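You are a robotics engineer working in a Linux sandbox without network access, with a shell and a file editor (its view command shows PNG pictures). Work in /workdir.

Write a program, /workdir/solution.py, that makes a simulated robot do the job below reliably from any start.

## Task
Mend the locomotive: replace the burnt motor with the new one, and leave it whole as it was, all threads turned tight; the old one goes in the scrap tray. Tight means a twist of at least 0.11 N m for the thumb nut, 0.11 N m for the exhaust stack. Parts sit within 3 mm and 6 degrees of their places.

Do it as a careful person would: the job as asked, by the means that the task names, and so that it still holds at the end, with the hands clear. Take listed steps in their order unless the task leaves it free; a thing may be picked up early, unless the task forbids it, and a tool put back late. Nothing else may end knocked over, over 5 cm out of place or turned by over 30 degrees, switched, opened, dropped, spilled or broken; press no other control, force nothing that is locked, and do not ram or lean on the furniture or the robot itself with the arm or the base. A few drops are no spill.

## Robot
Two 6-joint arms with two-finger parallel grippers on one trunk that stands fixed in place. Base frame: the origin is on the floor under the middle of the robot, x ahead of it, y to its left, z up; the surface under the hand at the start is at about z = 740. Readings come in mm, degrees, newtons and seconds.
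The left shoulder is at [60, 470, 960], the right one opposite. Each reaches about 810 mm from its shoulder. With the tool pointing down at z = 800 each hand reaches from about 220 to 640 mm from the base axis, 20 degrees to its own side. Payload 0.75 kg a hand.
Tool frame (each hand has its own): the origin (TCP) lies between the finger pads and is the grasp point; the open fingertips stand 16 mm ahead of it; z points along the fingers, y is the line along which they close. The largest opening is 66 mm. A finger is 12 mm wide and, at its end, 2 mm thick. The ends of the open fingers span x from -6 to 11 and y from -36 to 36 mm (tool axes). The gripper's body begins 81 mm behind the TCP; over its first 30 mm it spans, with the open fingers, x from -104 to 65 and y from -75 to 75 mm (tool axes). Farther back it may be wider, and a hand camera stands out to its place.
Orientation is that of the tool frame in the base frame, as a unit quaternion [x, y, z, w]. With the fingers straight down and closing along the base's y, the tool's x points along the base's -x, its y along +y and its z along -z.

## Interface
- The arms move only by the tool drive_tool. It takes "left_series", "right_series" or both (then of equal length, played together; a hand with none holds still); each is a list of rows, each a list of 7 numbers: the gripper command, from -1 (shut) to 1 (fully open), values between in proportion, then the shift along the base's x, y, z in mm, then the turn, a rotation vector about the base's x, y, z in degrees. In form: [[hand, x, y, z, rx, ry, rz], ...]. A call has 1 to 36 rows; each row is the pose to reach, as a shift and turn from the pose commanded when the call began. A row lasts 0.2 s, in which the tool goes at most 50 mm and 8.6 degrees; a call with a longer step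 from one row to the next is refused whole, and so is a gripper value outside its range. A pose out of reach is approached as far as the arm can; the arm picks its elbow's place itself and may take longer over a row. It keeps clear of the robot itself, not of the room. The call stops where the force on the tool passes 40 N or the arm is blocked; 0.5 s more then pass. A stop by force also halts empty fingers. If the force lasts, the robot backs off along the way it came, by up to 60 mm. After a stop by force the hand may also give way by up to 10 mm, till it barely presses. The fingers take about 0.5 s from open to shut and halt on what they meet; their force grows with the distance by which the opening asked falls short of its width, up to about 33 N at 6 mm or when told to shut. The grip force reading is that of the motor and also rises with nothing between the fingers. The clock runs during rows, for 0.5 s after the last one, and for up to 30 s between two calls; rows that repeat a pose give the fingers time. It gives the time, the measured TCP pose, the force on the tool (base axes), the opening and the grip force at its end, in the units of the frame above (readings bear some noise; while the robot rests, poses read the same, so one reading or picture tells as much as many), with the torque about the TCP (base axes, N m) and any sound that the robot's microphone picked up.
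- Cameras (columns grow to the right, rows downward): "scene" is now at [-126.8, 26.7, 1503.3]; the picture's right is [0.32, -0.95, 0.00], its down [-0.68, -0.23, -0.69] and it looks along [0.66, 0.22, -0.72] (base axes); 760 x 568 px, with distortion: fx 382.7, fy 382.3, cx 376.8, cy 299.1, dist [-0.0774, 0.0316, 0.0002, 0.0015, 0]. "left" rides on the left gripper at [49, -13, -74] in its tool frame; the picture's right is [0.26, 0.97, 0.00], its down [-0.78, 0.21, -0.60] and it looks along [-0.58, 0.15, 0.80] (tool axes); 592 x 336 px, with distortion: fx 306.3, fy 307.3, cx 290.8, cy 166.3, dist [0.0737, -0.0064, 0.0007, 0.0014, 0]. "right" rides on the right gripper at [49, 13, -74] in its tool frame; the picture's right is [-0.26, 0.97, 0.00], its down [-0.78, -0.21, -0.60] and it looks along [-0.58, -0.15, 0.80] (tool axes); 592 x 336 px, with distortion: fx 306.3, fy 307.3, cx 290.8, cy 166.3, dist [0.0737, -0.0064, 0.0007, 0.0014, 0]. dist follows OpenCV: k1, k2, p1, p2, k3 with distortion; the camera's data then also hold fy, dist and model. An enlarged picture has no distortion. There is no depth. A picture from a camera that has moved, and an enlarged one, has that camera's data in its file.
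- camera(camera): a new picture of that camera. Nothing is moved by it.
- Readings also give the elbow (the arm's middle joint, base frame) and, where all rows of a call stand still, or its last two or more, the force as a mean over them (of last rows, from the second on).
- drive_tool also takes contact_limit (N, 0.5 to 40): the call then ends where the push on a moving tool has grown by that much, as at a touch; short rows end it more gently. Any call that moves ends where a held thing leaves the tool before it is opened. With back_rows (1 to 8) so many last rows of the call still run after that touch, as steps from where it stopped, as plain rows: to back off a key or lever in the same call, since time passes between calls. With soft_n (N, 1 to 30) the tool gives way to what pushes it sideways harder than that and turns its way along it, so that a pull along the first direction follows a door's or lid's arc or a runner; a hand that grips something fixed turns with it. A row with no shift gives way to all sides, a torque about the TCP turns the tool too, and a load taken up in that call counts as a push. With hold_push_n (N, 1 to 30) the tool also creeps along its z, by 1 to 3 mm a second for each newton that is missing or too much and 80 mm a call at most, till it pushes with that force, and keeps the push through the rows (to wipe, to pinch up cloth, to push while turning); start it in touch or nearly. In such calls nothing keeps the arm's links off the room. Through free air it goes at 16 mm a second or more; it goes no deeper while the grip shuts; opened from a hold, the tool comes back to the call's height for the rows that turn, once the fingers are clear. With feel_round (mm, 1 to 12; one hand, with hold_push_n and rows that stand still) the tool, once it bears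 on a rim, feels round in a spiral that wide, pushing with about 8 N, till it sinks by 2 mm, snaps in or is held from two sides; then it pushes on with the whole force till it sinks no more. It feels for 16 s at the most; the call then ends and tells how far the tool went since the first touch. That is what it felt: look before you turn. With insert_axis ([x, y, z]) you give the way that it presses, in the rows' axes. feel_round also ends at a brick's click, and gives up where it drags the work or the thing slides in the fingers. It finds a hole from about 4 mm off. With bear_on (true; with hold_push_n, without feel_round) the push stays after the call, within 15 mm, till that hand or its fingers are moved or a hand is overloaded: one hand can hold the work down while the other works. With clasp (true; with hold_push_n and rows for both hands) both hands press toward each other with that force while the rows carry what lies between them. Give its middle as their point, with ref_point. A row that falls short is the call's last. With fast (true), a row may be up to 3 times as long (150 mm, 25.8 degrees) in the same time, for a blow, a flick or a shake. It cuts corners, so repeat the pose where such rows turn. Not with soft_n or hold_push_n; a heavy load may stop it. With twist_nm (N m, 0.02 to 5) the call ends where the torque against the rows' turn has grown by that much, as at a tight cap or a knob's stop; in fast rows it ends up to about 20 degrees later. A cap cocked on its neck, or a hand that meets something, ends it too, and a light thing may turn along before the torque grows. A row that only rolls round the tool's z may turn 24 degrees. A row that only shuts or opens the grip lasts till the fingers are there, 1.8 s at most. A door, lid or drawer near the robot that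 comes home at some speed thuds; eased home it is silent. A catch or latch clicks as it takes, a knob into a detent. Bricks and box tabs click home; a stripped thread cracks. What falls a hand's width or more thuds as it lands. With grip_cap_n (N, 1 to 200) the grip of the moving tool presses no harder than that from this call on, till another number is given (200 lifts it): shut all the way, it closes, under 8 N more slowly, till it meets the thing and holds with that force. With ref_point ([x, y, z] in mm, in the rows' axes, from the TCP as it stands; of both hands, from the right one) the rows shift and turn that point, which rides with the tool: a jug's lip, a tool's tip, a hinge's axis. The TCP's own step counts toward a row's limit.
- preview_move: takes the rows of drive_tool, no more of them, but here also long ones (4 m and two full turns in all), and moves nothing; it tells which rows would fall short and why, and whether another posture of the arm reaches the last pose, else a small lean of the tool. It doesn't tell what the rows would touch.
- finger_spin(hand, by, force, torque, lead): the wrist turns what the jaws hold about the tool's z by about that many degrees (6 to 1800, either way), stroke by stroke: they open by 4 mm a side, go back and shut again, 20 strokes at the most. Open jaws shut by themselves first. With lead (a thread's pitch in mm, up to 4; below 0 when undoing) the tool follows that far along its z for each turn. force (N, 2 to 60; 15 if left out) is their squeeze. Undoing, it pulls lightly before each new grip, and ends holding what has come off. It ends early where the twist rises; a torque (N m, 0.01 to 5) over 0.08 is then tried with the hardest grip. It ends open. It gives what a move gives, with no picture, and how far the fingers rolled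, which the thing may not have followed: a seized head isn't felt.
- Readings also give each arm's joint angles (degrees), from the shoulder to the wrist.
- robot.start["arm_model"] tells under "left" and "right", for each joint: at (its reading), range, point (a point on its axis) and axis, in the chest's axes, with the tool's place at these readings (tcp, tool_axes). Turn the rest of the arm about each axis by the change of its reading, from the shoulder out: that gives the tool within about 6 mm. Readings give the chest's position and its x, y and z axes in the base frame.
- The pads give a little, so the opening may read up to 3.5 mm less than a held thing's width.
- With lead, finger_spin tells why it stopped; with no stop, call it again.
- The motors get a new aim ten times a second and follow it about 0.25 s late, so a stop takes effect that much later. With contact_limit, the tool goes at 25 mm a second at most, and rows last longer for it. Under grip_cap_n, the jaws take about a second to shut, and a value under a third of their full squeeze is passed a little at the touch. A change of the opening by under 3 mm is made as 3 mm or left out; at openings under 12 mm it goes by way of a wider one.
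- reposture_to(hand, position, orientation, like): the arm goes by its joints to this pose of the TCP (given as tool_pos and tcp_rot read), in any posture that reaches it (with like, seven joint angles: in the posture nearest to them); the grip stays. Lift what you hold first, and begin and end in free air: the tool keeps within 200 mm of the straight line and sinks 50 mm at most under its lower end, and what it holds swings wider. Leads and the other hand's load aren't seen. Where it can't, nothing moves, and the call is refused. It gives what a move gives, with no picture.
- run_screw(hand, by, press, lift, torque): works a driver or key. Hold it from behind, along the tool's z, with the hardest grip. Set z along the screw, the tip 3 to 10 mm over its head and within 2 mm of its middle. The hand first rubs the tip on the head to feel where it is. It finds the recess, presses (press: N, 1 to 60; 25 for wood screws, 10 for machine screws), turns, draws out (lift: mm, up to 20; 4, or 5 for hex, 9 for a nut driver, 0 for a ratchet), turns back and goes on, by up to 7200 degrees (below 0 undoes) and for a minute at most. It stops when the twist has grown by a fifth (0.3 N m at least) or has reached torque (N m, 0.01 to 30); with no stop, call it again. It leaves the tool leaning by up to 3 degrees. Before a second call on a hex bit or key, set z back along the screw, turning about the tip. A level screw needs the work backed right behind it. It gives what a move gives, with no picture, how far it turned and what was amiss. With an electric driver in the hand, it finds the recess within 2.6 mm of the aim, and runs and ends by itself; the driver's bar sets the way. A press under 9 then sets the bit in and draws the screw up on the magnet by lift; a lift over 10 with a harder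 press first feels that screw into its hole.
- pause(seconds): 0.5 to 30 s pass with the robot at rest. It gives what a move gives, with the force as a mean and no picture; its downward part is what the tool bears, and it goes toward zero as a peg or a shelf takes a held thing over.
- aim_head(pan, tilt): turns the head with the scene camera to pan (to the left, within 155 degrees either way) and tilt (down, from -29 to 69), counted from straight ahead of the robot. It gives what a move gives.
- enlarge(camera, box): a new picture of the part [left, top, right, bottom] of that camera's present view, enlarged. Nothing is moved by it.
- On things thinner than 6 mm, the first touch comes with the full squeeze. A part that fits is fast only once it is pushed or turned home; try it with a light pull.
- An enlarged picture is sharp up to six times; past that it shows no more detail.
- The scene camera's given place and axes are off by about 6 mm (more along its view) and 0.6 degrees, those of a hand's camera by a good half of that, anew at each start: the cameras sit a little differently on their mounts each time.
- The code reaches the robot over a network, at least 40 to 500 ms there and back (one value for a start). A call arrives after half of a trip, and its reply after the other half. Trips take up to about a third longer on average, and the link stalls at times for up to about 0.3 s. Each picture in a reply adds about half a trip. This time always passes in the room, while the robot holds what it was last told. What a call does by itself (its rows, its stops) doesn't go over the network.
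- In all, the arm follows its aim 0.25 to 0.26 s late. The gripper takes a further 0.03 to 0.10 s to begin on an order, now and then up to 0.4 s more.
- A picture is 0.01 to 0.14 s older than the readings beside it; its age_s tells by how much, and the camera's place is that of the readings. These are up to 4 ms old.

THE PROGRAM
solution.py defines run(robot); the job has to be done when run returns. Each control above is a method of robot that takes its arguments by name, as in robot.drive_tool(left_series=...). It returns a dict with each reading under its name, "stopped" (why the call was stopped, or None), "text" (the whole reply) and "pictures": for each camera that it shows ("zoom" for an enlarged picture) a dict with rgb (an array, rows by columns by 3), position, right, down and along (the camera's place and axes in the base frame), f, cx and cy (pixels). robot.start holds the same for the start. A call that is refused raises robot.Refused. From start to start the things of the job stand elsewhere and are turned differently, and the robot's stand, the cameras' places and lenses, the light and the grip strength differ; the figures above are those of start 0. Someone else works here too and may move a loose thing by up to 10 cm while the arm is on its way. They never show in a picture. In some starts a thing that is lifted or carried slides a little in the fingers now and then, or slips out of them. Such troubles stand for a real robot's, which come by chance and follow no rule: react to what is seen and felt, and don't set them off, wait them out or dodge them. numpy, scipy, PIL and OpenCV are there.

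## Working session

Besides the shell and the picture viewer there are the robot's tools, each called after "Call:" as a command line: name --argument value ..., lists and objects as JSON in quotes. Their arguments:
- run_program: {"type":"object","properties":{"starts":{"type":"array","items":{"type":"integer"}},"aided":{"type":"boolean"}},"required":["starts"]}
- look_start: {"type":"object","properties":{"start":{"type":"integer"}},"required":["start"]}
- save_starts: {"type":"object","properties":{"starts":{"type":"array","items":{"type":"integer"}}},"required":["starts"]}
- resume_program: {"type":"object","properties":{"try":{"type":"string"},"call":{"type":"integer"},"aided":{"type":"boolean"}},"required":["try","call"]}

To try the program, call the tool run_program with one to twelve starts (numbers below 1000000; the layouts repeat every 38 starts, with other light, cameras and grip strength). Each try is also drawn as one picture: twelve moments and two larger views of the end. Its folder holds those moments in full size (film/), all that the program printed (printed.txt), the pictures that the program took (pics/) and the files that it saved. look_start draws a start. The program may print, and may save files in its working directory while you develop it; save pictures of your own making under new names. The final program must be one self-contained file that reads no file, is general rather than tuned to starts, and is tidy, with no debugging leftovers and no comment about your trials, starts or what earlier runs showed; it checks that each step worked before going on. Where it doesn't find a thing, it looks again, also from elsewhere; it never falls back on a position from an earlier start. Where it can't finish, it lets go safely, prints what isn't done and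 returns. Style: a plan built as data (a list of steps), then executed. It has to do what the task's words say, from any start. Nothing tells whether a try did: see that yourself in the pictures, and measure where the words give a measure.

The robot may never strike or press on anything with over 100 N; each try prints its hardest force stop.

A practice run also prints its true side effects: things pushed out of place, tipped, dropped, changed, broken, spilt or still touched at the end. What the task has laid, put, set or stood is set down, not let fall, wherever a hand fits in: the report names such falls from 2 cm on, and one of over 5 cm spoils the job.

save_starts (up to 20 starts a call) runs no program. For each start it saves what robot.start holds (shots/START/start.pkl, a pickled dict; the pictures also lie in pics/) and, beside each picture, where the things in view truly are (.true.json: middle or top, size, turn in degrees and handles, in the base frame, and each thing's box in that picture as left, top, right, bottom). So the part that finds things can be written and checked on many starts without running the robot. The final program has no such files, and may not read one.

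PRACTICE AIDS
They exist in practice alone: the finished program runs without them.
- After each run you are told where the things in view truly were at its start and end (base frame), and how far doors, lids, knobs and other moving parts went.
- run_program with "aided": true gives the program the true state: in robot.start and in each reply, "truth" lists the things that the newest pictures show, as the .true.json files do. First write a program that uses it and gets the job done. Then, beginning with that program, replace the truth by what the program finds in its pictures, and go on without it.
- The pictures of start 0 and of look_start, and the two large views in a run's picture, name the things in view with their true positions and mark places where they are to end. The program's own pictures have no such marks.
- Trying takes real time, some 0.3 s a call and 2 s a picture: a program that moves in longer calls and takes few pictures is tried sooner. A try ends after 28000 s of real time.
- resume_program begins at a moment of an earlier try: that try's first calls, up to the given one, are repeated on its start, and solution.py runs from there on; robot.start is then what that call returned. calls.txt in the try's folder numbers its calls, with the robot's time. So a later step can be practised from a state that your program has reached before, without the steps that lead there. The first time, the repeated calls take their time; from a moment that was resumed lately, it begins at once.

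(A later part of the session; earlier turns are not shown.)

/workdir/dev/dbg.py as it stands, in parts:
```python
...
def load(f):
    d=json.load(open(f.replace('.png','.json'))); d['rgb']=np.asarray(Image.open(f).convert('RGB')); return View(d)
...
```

```bash
cd /workdir; cat dev/world.py; cat dev/t_find.py; cat dev/dbg.py; cat dev/mont.py
```

```text
from arm import *
from parts import *


# ---------------------------------------------------------------- what is where

PLANAR = np.array([1, 1, 0.02, 0.01, 0.01, 1])
SEEN = 0.45                 # a thing is seen when this share of its outline is


def match(view, things, names, pivot, sigma, **options):
    """Fit the named things, as one rigid group, to the picture."""
    return fit(view, list(things.values()), [k for k, name in enumerate(things) if name in names], pivot, sigma, **options)


def frame_round(view, point, radius):
    """A box of the picture that holds a ball round the point."""
    size = np.array([view.width, view.height])
    half = size * np.clip(radius * view.f / np.linalg.norm(point - view.pose[:3, 3]) / view.width, 1 / 12, 0.5)
    middle = np.clip(view.project(point), half, size - half)
    return [round(v) for v in (*(middle - half), *(middle + half))]


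def peaks(view, colour, radius, background, allowed, count=4):
    """The middles of the patches that look most like this colour would on grey; their radius is in pixels."""
    wanted = tones(colour) - tones(GREY)
    miss = np.linalg.norm((view.tones - background - wanted) * (0.5, 1, 1), axis=2) / np.linalg.norm(wanted * (0.5, 1, 1))
    likeness = cv2.GaussianBlur((np.exp(-2 * miss ** 2) * allowed).astype(np.float32), (0, 0), radius / 2)
    tops = np.argwhere((likeness == cv2.dilate(likeness, np.ones((2 * int(radius) + 1,) * 2))) & (likeness > 0.15))
    return tops[np.argsort(-likeness[tuple(tops.T)])][:count, ::-1]


def resting_poses(part):
    """How a part can rest with its mark over the origin of a level surface."""
    turns = [rot((0, 0, yaw)) for yaw in range(0, part.likeness[1] if len(part.likeness) > 1 else 360, 30)]
    if part.likeness == ROUND and part.bounds[1, 2] > 2 * part.width / 1.5:
        turns += [rot((0, 0, yaw)) @ rot((0, 90, 0)) for yaw in ROUND]
    return [pose((*-(R @ part.mark)[:2], -(part.shape.corners @ R[2]).min()), R) for R in turns]


class World:
    """Where the things are, in the work frame, and the ways to see it."""

    def __init__(self, robot, hands):
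        self.robot, self.hands = robot, hands
        self.at = {name: pose(part.place) for name, part in PARTS.items() if name not in ("new motor", "tray")}
        self.fitted = set(self.at)      # the parts that sit in their places on the chassis
        self.held = None                # (hand, name, the part's pose in the tool frame)
        self.scene = None               # the scene camera's whole view

    def things(self, hand=None, tool=None):
        things = {"board": (BOARD, np.eye(4)), "chassis": (CHASSIS, np.eye(4))}
        things.update({name: (PARTS[name].shape, T) for name, T in self.at.items()})
        if hand:
            tool = hand.pose if tool is None else tool
            things.update({s: (shape, tool @ pose((0, s * hand.gap / 2, 0))) for s, shape in FINGERS.items()})
            if self.held:
                things[self.held[1]] = (PARTS[self.held[1]].shape, tool @ self.held[2])
        return things

    @property
    def loco(self):
        return {"chassis", *self.fitted}

    # ---- with the scene camera

    def close_up(self, point, radius):
        box = frame_round(self.scene, np.asarray(point, float), radius)
        view = View(self.robot.enlarge(camera="scene", box=box)["pictures"]["zoom"])
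        view.pose = self.scene.pose
        return view

    def find_loco(self):
        """Find the locomotive, and lay the work frame on it."""
        for pan, tilt in ((0, 52), (25, 48), (-25, 48)):
            self.robot.aim_head(pan=pan, tilt=tilt)
            self.scene = View(self.robot.camera(camera="scene")["pictures"]["scene"])
            pixels = np.stack(np.meshgrid(np.arange(self.scene.width), np.arange(self.scene.height)), -1)
            below = self.scene.on_level(pixels, 830).reshape(*pixels.shape[:2], 3)
            in_reach = (np.abs(below[..., :2] - (430, 0)) < (230, 400)).all(-1)
            radius = 40 * self.scene.f / 900
            for x, y in peaks(self.scene, GREEN, radius, np.median(self.scene.tones, axis=(0, 1)), in_reach):
                view = self.close_up(below[y, x], 330)
                for yaw in sorted(ROUND, key=lambda yaw: min(yaw, 360 - yaw)):
                    frame = pose((*below[y, x, :2], 0), rot((0, 0, yaw)))
                    view.pose = inv(frame) @ self.scene.pose
                    found = match(view, self.things(), self.loco | {"board"}, (0, 0, 800), (40, 40, 1, 0.5, 0.5, 12),
                                  reach=70, turns=(-12, -6, 0, 6, 12))
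                    if found.score > SEEN - 0.1:
                        frame = frame @ twist(found.x * (1, 1, 0, 0, 0, 1), np.zeros(3))
                        self.scene.pose = inv(frame) @ self.scene.pose
                        for hand in self.hands:
                            hand.frame = frame
                        return self.align_scene(self.close_up((0, 0, 780), 330), (6, 6, 6, 0.6, 0.6, 0.6))
        raise Trouble("the locomotive is not to be seen")

    def align_scene(self, view, sigma):
        """Correct the scene camera's pose by the board and the locomotive."""
        found = match(view, self.things(), self.loco | {"board"}, (0, 0, 780), sigma, reach=20)
        if found.score < SEEN - 0.1:
            raise Trouble("the board is not where it was")
        self.scene.pose = view.pose = inv(found.motion) @ view.pose

    def confirm(self, view, name, T, spread=6.0):
        """Whether a part is seen to rest near T; if so, its pose is noted."""
        part = PARTS[name]
        things = {**self.things(), name: (part.shape, T)}
        middle = apply(T, part.mark)
        turns = (0,) if part.likeness == ROUND and T[2, 2] > 0.9 else (-2 * spread, 0, 2 * spread)
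        reach = 2 * spread * view.f / np.linalg.norm(middle - view.pose[:3, 3])
        found = match(view, things, {name}, middle, spread * PLANAR, reach=reach, turns=turns)
        return (found.score if found.count > 15 else 0.0), found.motion @ T

    def search(self, view, name):
        """The best match for a loose part anywhere in a picture: its score and pose."""
        part, things = PARTS[name], self.things()
        small = np.stack(np.meshgrid(np.arange(2, view.width, 4), np.arange(2, view.height, 4)), -1)
        _, colours, owner = cast(list(things.values()), view.pose[:3, 3], view.rays(small))
        bare = ((owner == 0) & (np.abs(colours - GREY).max(1) < 1)).reshape(small.shape[:2])
        if bare.sum() < 200:
            return 0.0, None
        background = np.median(view.tones[2::4, 2::4][bare], axis=0)
        allowed = cv2.resize(bare.astype(np.uint8), (view.width, view.height), interpolation=cv2.INTER_NEAREST)
        radius = 0.4 * np.ptp(part.bounds, axis=0).min() * view.f * -view.pose[2, 2] / (view.pose[2, 3] - BOARD_TOP)
        matches = [(0.0, None)]
        for pixel in peaks(view, part.colour, radius, background, allowed):
            for T in resting_poses(part):
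                T = pose((*view.on_level(pixel, BOARD_TOP + apply(T, part.mark)[2])[0, :2], BOARD_TOP)) @ T
                matches.append(self.confirm(view, name, T, 8.0))
        return max(matches, key=lambda m: m[0])
import sys,time; sys.path.insert(0,'/workdir/dev')
from world import *
np.set_printoptions(precision=2,suppress=True,linewidth=200)
import pickle
def run(robot):
    O=open('out.txt','w')
    H=[Hand(robot,n) for n in ('left','right')]
    for h in H: h.move(pose((330,500*h.side,1060),downward()))
    w=World(robot,H); t=time.time(); w.find_loco()
    tr={t['name']:t for t in robot.camera(camera='scene')['truth'] if 'centre' in t}; C=np.array(tr['locomotive chassis']['centre'])*(1,1,0)
    print(C,H[0].frame[:3,3]-C,rotvec(H[0].frame),round(time.time()-t,1),file=O)
    V=[w.close_up((-30,y,760),220) for y in (-230,230)]
    for n,k in (('tray','scrap tray'),('new motor','new motor')):
        for v in V:
            t=time.time(); s,T=w.search(v,n)
            print(n,round(s,2),None if T is None else (apply(T,(0,0,22.5 if 'motor' in n else 11))-(tr[k]['centre']-C),rotvec(T)),round(time.time()-t,1),file=O)
            if s>.5: w.at[n]=T
import json, pickle, cv2, numpy as np
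from PIL import Image
from vis import *
from mont import mont
np.set_printoptions(precision=2,suppress=True,linewidth=200)
def load(f):
    d=json.load(open(f.replace('.png','.json'))); d['rgb']=np.asarray(Image.open(f).convert('RGB')); return View(d)
def draw(view,bodies,wanted,k=2,gamma=0.7,text=''):
    im=cv2.resize((255*(view.rgb/255.)**gamma).astype('uint8'),None,fx=k,fy=k,interpolation=cv2.INTER_CUBIC)
    P,n,s,_=outline(view,bodies,wanted,3)
    if len(P):
        u=view.project(P); g,q=search_edges(view,u,n,s,2)
        for a,gg,qq in zip(u,g,q):
            c=(0,255,255) if qq>0.3 and abs(gg)<0.8 else (255,0,255)
            cv2.circle(im,tuple(np.round(((a+.5)*k-.5)*8).astype(int)),6,c,-1,cv2.LINE_AA,3)
    cv2.putText(im,text,(40,22),0,0.7,(255,255,0),2)
    return im
def calls(run):
    """(picture file, last readings) in order"""
    import glob
    d=pickle.load(open(run+'/log.pkl','rb'))
    files=sorted(f for f in glob.glob(run+'/pics/*.png') if '/000_' not in f)
    out=[]; last=d['start']
    for name,kw,r,cmd,pics in d['log']:
        if 'left_tool_pos' in r: last=r
        if pics: out.append((kw['camera'],last,r))
    files=files[-len(out):] if out else []
    return [(f,)+o for f,o in zip(files,out)]
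def shots(n):
    import glob
    S=pickle.load(open(glob.glob('/workdir/runs/%03d_*/shots.pkl'%n)[0],'rb'))
    for s in S: s['view']=View(s['pic']); s['view'].pose=s['pose']
    return S
def ortho(v,z,xr,yr,k=6,g=.7):
    xs=np.arange(xr[1],xr[0],-1/k); ys=np.arange(yr[1],yr[0],-1/k)
    P=np.stack([*np.meshgrid(xs,ys,indexing='ij'),np.full((len(xs),len(ys)),z)],-1)
    u=v.project(P).astype(np.float32); im=cv2.remap((255*(v.rgb/255.)**g).astype('uint8'),u[...,0],u[...,1],cv2.INTER_CUBIC)
    for y in range(int(yr[0])//10*10+10,int(yr[1]),10):
        c=int((yr[1]-y)*k); im[::4,c]=(0,255,255); cv2.putText(im,str(y),(c+2,im.shape[0]-5),0,.4,(255,255,0),1)
    for x in range(int(xr[0])//10*10+10,int(xr[1]),10):
        r=int((xr[1]-x)*k); im[r,::4]=(0,255,255); cv2.putText(im,str(x),(2,r-2),0,.4,(255,255,0),1)
    return im
import sys
from PIL import Image, ImageDraw
def mont(files,out='/tmp/m.png',cols=3,w=592):
    ims=[Image.open(f).convert('RGB') if isinstance(f,str) else Image.fromarray(f) for f in files]
    ims=[im.resize((w,round(im.height*w/im.width)),Image.LANCZOS) if im.width!=w else im for im in ims]
    h=max(im.height for im in ims); rows=(len(ims)+cols-1)//cols
    W=Image.new('RGB',(min(cols,len(ims))*w,rows*h))
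    for i,im in enumerate(ims):
        ImageDraw.Draw(im).text((3,3),files[i].split('/')[-1] if isinstance(files[i],str) else str(i),fill=(255,255,0))
        W.paste(im,((i%cols)*w,(i//cols)*h))
    W.save(out)
if __name__=='__main__':
    mont(sys.argv[3:],cols=int(sys.argv[1]),w=int(sys.argv[2]))
```

```bash
cd /workdir; python3 - <<'E'
import json,glob
for n in (4,11):
    for f in glob.glob(f'shots/{n}/pics/*scene*.true.json'):
        d=json.load(open(f))
        for t in (d if isinstance(d,list) else d.get('things',d)): print(t)
    print()
E
ls runs/027_start4 runs/027_start4/pics; cat dev/ex.py | head -80
```

```text
{'name': 'new motor', 'centre': [519.0, 159.0, 764.0], 'size': [24.0, 24.0, 45.0], 'yaw': -90.0, 'tilt': 90, 'foot_top_z': [747.0, 781.0], 'box': [265, 369, 277, 387]}
{'name': 'engine bonnet', 'centre': [435.0, -73.0, 825.0], 'size': [144.0, 52.0, 62.0], 'yaw': -90.0, 'tilt': 0, 'foot_top_z': [794.0, 856.0], 'box': [340, 360, 411, 404]}
{'name': 'locomotive cab', 'centre': [435.0, 23.0, 846.0], 'size': [63.0, 82.0, 104.0], 'yaw': -90.0, 'tilt': 0, 'foot_top_z': [794.0, 898.0], 'box': [310, 349, 344, 411]}
{'name': 'exhaust stack', 'centre': [435.0, -131.0, 872.0], 'size': [19.0, 19.0, 33.0], 'yaw': -90.0, 'tilt': 0, 'foot_top_z': [856.0, 889.0], 'box': [397, 355, 407, 373]}
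{'name': 'scrap tray', 'top': [485.0, -335.0, 756.0], 'size': [100.0, 80.0], 'yaw': 90.0}
{'name': 'locomotive chassis', 'centre': [435.0, -45.0, 814.0], 'size': [228.0, 84.0, 108.0], 'yaw': -90.0, 'tilt': 0, 'foot_top_z': [760.0, 868.0], 'box': [309, 382, 414, 420]}
{'name': 'locomotive project board', 'centre': [400.0, -45.0, 760.0], 'size': [760.0, 310.0, 40.0], 'yaw': -90.0, 'tilt': 0, 'foot_top_z': [740.0, 780.0], 'box': [163, 351, 562, 508]}
{'name': 'scrap tray', 'centre': [485.0, -335.0, 763.0], 'size': [110.0, 90.0, 22.0], 'yaw': -90.0, 'tilt': 0, 'foot_top_z': [752.0, 774.0], 'box': [454, 354, 510, 391]}

{'name': 'new motor', 'centre': [407.0, 303.0, 774.0], 'size': [24.0, 24.0, 45.0], 'yaw': -78.0, 'tilt': 0, 'foot_top_z': [752.0, 797.0], 'box': [308, 339, 319, 355]}
{'name': 'engine bonnet', 'centre': [385.0, 27.0, 825.0], 'size': [144.0, 52.0, 62.0], 'yaw': -90.0, 'tilt': 0, 'foot_top_z': [794.0, 856.0], 'box': [392, 342, 463, 389]}
{'name': 'locomotive cab', 'centre': [385.0, 123.0, 846.0], 'size': [63.0, 82.0, 104.0], 'yaw': -90.0, 'tilt': 0, 'foot_top_z': [794.0, 898.0], 'box': [365, 321, 401, 381]}
{'name': 'exhaust stack', 'centre': [385.0, -31.0, 872.0], 'size': [19.0, 19.0, 33.0], 'yaw': -90.0, 'tilt': 0, 'foot_top_z': [856.0, 889.0], 'box': [451, 348, 462, 364]}
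{'name': 'scrap tray', 'top': [435.0, -235.0, 756.0], 'size': [100.0, 80.0], 'yaw': 90.0}
{'name': 'locomotive chassis', 'centre': [385.0, 55.0, 814.0], 'size': [228.0, 84.0, 108.0], 'yaw': -90.0, 'tilt': 0, 'foot_top_z': [760.0, 868.0], 'box': [363, 358, 464, 403]}
{'name': 'locomotive project board', 'centre': [350.0, 55.0, 760.0], 'size': [760.0, 310.0, 40.0], 'yaw': -90.0, 'tilt': 0, 'foot_top_z': [740.0, 780.0], 'box': [229, 317, 594, 492]}
{'name': 'scrap tray', 'centre': [435.0, -235.0, 763.0], 'size': [110.0, 90.0, 22.0], 'yaw': -90.0, 'tilt': 0, 'foot_top_z': [752.0, 774.0], 'box': [514, 362, 567, 407]}
{'name': 'locomotive leaflet', 'centre': [644.0, 68.0, 873.0], 'size': [420.0, 193.0, 265.0], 'yaw': -96.0, 'tilt': 0, 'foot_top_z': [740.0, 1005.0], 'box': [340, 203, 506, 352]}

runs/027_start4:
calls.txt
film
film.png
out.txt
pics
printed.txt
solution.py

runs/027_start4/pics:
000_left.json
000_left.png
000_right.json
000_right.png
000_scene.json
000_scene.png
005_scene.json
005_scene.png
006_zoom.json
006_zoom.png
007_zoom.json
007_zoom.png
008_scene.json
008_scene.png
"""exploration helpers"""
import pickle, sys
from arm import *
from model import build, mount as nominal_mount, finger
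np.set_printoptions(precision=2,suppress=True,linewidth=200)
PAR=pickle.load(open('/workdir/dev/par.pkl','rb')); SH={k:Shape(v) for k,v in build(PAR).items()}
OUT=open('out.txt','w')
def say(*a): print(*a,file=OUT,flush=True)
class Counter:
    def __init__(s,robot): s.r=robot; s.n=0; s.start=robot.start; s.Refused=robot.Refused; s.last=robot.start; s.pic=0
    def __getattr__(s,name):
        def f(**kw):
            r=getattr(s.r,name)(**kw); s.n+=1
            if 'left_tool_pos' in r: s.last=r
            if r.get('stopped'):
                say('   STOP',name,r['stopped'])
                if '40 N' in r['stopped'] or 'left the tool' in r['stopped']: raise SystemError(r['stopped'])
            return r
        return f
class Ex:
    def __init__(s,robot,state=None):
        s.r=Counter(robot); s.shots=[]
        if state:
            d=pickle.load(open(state,'rb')); s.H=d['H']; s.parts=d['parts']; s.frame=d['frame']; s.r.n=d['n']; s.held=d['held']
            for h in s.H.values(): h.robot=s.r; h.chain=Chain(pickle.load(open('/workdir/runs/start11.pkl','rb')),h.name)
            return
        C=[t for t in robot.start['truth'] if t['name']=='locomotive chassis'][0]['centre']
        s.frame=pose((C[0],C[1],0)); s.H={n:Hand(s.r,n,s.frame) for n in ('left','right')}
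        s.parts={k:np.eye(4) for k in ('board','chassis','bonnet','cab','stack')}; s.held={}
    def save(s,tag):
        for h in s.H.values(): h.robot=None
        pickle.dump(dict(H=s.H,parts=s.parts,frame=s.frame,n=s.r.n,held=s.held),open(tag+'.pkl','wb')); say('== saved',tag,'call',s.r.n)
        for h in s.H.values(): h.robot=s.r
        pickle.dump(s.shots,open('shots.pkl','wb'))
    def home(s,h):
        T=h.pose; h.move(pose((*T[:2,3],max(T[2,3],940)),T[:3,:3]))
        h.move(inv(s.frame)@pose((290,320*h.side,1010),downward()))
    def fingers(s,h,T):
        return [(SH['fp'],T@pose([0,h.gap/2,0])),(SH['fm'],T@pose([0,-h.gap/2,0]))]
    def calibrate(s,h):
        v=View(s.r.camera(camera=h.name)['pictures'][h.name]); v.pose=nominal_mount(h.name)
        F=fit(v,s.fingers(h,np.eye(4))+[(SH['bg'],pose())],[0,1],(0,0,0),[3,3,3,.3,.3,.3],reach=30)
        h.mount=inv(F.motion)@nominal_mount(h.name); say('mount',F.x,round(F.score,2))
    def view(s,h,box=None,tag=''):
        p=s.r.enlarge(camera=h.name,box=box)['pictures']['zoom'] if box else s.r.camera(camera=h.name)['pictures'][h.name]
        v=View(p); h.reading(inv(s.frame)@v.pose) if 0 else None
        T=v.pose@inv(nominal_mount(h.name)) if not box else None
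        if T is not None: h.q=h.chain.inverse(T,h.q); v.pose=h.pose@h.mount
        else:
            Tr=h.chain.forward(h.q)[0]@nominal_mount(h.name); v.pose=h.pose@h.mount@pose((0,0,0),(inv(Tr)@v.pose)[:3,:3])
        s.shots.append(dict(pic=p,pose=v.pose.copy(),tool=h.pose,gap=h.gap,hand=h.name,tag=tag,parts=dict(s.parts)))
        return v
    def look(s,h,names=('board','chassis','bonnet','cab','stack'),tag=''):
        v=s.view(h,tag=tag); T=h.pose; names=[n for n in names if n in s.parts]
        B=[(SH[n],s.parts[n]) for n in names]+s.fingers(h,T)+[(SH[n],T@G) for hn,(n,G) in s.held.items() if hn==h.name and n in SH]
        sg=np.maximum(h.spread(),[1,1,1,.4,.4,.4]); far=sg[3:].max()>1.2
        F=fit(v,B,list(range(len(names))),T[:3,3],sg*1.5,reach=45 if far else 15,turns=(-6,-4,-2,0,2,4,6) if far else (0,),tries=5 if far else 2)
        say(h.name,tag,'look',T[:3,3],'sd',h.spread(),'corr',-F.x,round(F.score,2),F.count)
        if F.score>.3: h.learn(inv(F.motion)@T,F.info)
        s.shots[-1].update(pose=h.pose@h.mount,tool=h.pose)
    def sink(s,h,T,step=7):
        z0=h.pose[2,3]; n=max(1,math.ceil((z0-T[2,3])/step))
        for k in range(n): h.steer(raised(T,(z0-T[2,3])*(1-(k+1)/n))[:3,3],depth=.6)
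        say(h.name,'sunk',offset(T,h.pose),h.force)
    def truth(s,*names):
        return [(t['name'],(np.array(t['centre'])-s.frame[:3,3]).tolist(),t['yaw'],t['tilt']) for t in s.r.camera(camera='scene')['truth'] if t['name'] in names and 'centre' in t]
    def show(s,h,r,tag): say(tag,h.pose[:3,3],'gap',h.gap,r[h.name+'_grasp_force'],'F',h.force,r[h.name+'_moment'],'|',' / '.join(l for l in r['text'].split('\n') if not l.startswith(("left joints","right joints",'left_','right_','chest','head','truth','time')))[:400])
```

View /workdir/start0/pics/000_scene.png

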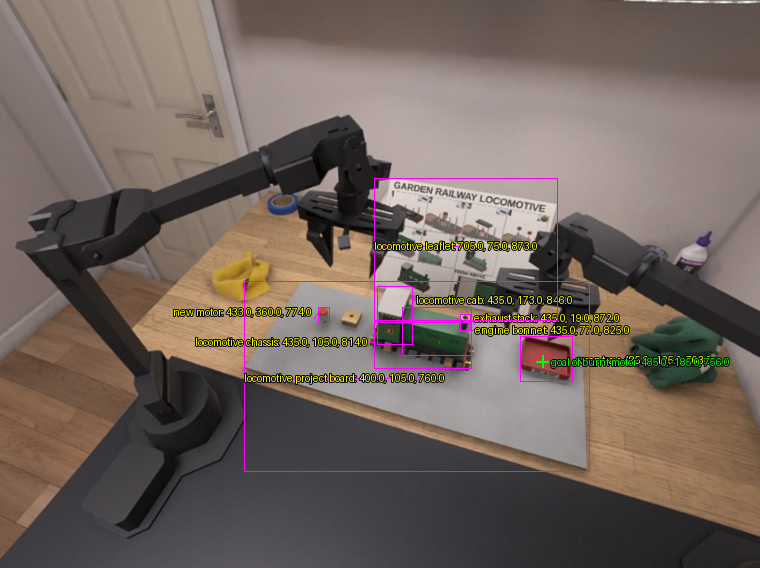

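```bash
cd /workdir; sed -i "s/tr={t\['name'\]:t for t in robot.camera(camera='scene')\['truth'\] if 'centre' in t}/tr={t['name']:t for t in robot.start['truth']+robot.camera(camera='scene')['truth'] if 'centre' in t}/" dev/t_find.py; cat solution.py; cat runs/027_start4/calls.txt; cat runs/027_start4/printed.txt | tail -5
```

```text
import sys; sys.path.insert(0,'/workdir/dev')
from t_find import run
1 3.3 s drive_tool
2 5.7 s drive_tool
3 7.0 s aim_head
4 7.2 s camera
5 7.7 s enlarge
6 8.7 s enlarge
7 9.6 s camera
  File "/workdir/dev/t_find.py", line 10, in run
    tr={t['name']:t for t in robot.camera(camera='scene')['truth'] if 'centre' in t}; C=np.array(tr['locomotive chassis']['centre'])*(1,1,0)
                                                                                                 ~~^^^^^^^^^^^^^^^^^^^^^^
KeyError: 'locomotive chassis'
```

Call:
run_program --starts '[4,7]' --aided true

```text
start 4: the program ran to its end; ended at 10 s after 9 calls; force stops 0; side effects: none; picture: runs/028_start4/film.png
truly, at the start (base frame, mm): new motor middle [519.0, 159.0, 764.0], turned -90.0 degrees; engine bonnet middle [435.0, -73.0, 825.0], turned -90.0 degrees; locomotive cab middle [435.0, 23.0, 846.0], turned -90.0 degrees; exhaust stack middle [435.0, -131.0, 872.0], turned -90.0 degrees; scrap tray top [485.0, -335.0, 756.0], turned 90.0 degrees; locomotive chassis middle [435.0, -45.0, 814.0], turned -90.0 degrees; locomotive project board middle [400.0, -45.0, 760.0], turned -90.0 degrees; scrap tray middle [485.0, -335.0, 763.0], turned -90.0 degrees
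truly, at the end (base frame, mm): new motor middle [519.0, 159.0, 764.0], turned -90.0 degrees; engine bonnet middle [435.0, -73.0, 825.0], turned -90.0 degrees; locomotive cab middle [435.0, 23.0, 846.0], turned -90.0 degrees; exhaust stack middle [435.0, -131.0, 872.0], turned -90.0 degrees; scrap tray top [485.0, -335.0, 756.0], turned 90.0 degrees; duster middle [530.0, 513.0, 757.0], its own corners [[550.0, 525.0, 741.0], [598.0, 583.0, 741.0], [525.0, 565.0, 743.0], [504.0, 410.0, 742.0]], 33% lying open; scrap tray middle [485.0, -335.0, 763.0], turned -90.0 degrees; green t-shirt middle [601.0, -647.0, 776.0], its own corners (two of the hem, then the upper outer ends) [[681.0, -650.0, 743.0], [606.0, -669.0, 741.0], [583.0, -547.0, 741.0], [661.0, -718.0, 743.0]], the middle of its top edge [508.0, -593.0, 742.0], 17% lying open

start 7: the program ran to its end; ended at 10 s after 9 calls; force stops 0; side effects: none; picture: runs/028_start7/film.png
truly, at the start (base frame, mm): new motor middle [508.0, 166.0, 774.0], turned -156.0 degrees; engine bonnet middle [435.0, -123.0, 825.0], turned -90.0 degrees; locomotive cab middle [435.0, -27.0, 846.0], turned -90.0 degrees; exhaust stack middle [435.0, -181.0, 872.0], turned -90.0 degrees; scrap tray top [485.0, -385.0, 756.0], turned 90.0 degrees; locomotive chassis middle [435.0, -95.0, 814.0], turned -90.0 degrees; locomotive project board middle [400.0, -95.0, 760.0], turned -90.0 degrees; scrap tray middle [485.0, -385.0, 763.0], turned -90.0 degrees; locomotive leaflet middle [691.0, -114.0, 873.0], turned -85.0 degrees
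truly, at the end (base frame, mm): new motor middle [508.0, 166.0, 774.0], turned -156.0 degrees; engine bonnet middle [435.0, -123.0, 825.0], turned -90.0 degrees; locomotive cab middle [435.0, -27.0, 846.0], turned -90.0 degrees; exhaust stack middle [435.0, -181.0, 872.0], turned -90.0 degrees; scrap tray top [485.0, -385.0, 756.0], turned 90.0 degrees; scrap tray middle [485.0, -385.0, 763.0], turned -90.0 degrees; duster middle [530.0, 463.0, 757.0], its own corners [[550.0, 475.0, 741.0], [598.0, 533.0, 741.0], [525.0, 515.0, 743.0], [504.0, 360.0, 742.0]], 33% lying open; green t-shirt middle [601.0, -697.0, 776.0], its own corners (two of the hem, then the upper outer ends) [[681.0, -700.0, 743.0], [606.0, -719.0, 741.0], [583.0, -597.0, 741.0], [661.0, -768.0, 743.0]], the middle of its top edge [508.0, -643.0, 742.0], 17% lying open
```

```bash
cd /workdir; cat runs/028_start*/out.txt; python3 dev/mont.py 2 760 runs/028_start4/pics/0{05,07,09,10}_*.png; ls runs/028_start4/pics
```

```text
[435. -45.   0.] [6.45 8.72 0.  ] [0.   0.   0.31] 7.1
tray 0.46 (array([-0.94, -0.37, -0.01]), array([0.01, 0.01, 0.04])) 5.6
tray 0.1 (array([  7.24, 504.54,  -0.  ]), array([-0.  , -0.  , 89.74])) 4.1
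new motor 0.16 (array([   8.9 , -465.68,    0.1 ]), array([ 71.59,  67.77, -71.59])) 4.5
new motor 0.5 (array([-0.48, -0.57,  0.1 ]), array([-0.99, 90.  ,  0.99])) 6.4
[435. -95.   0.] [3.05 4.49 0.  ] [0.   0.   0.49] 7.3
tray 0.46 (array([-1.12, -0.13, -0.01]), array([ 0.02,  0.01, -0.1 ])) 5.6
tray 0.03 (array([ -6.74, 537.16,  -0.01]), array([  0.  ,   0.  , 148.47])) 2.5
new motor 0.22 (array([  -2.9 , -516.41,   -9.9 ]), array([ 0.8, 90. , -0.8])) 8.4
new motor 0.64 (array([-0.24,  0.07,  0.5 ]), array([-0.  ,  0.  ,  0.14])) 2.0
000_left.json
000_left.png
000_right.json
000_right.png
000_scene.json
000_scene.png
005_scene.json
005_scene.png
006_zoom.json
006_zoom.png
007_zoom.json
007_zoom.png
008_scene.json
008_scene.png
009_zoom.json
009_zoom.png
010_zoom.json
010_zoom.png
```

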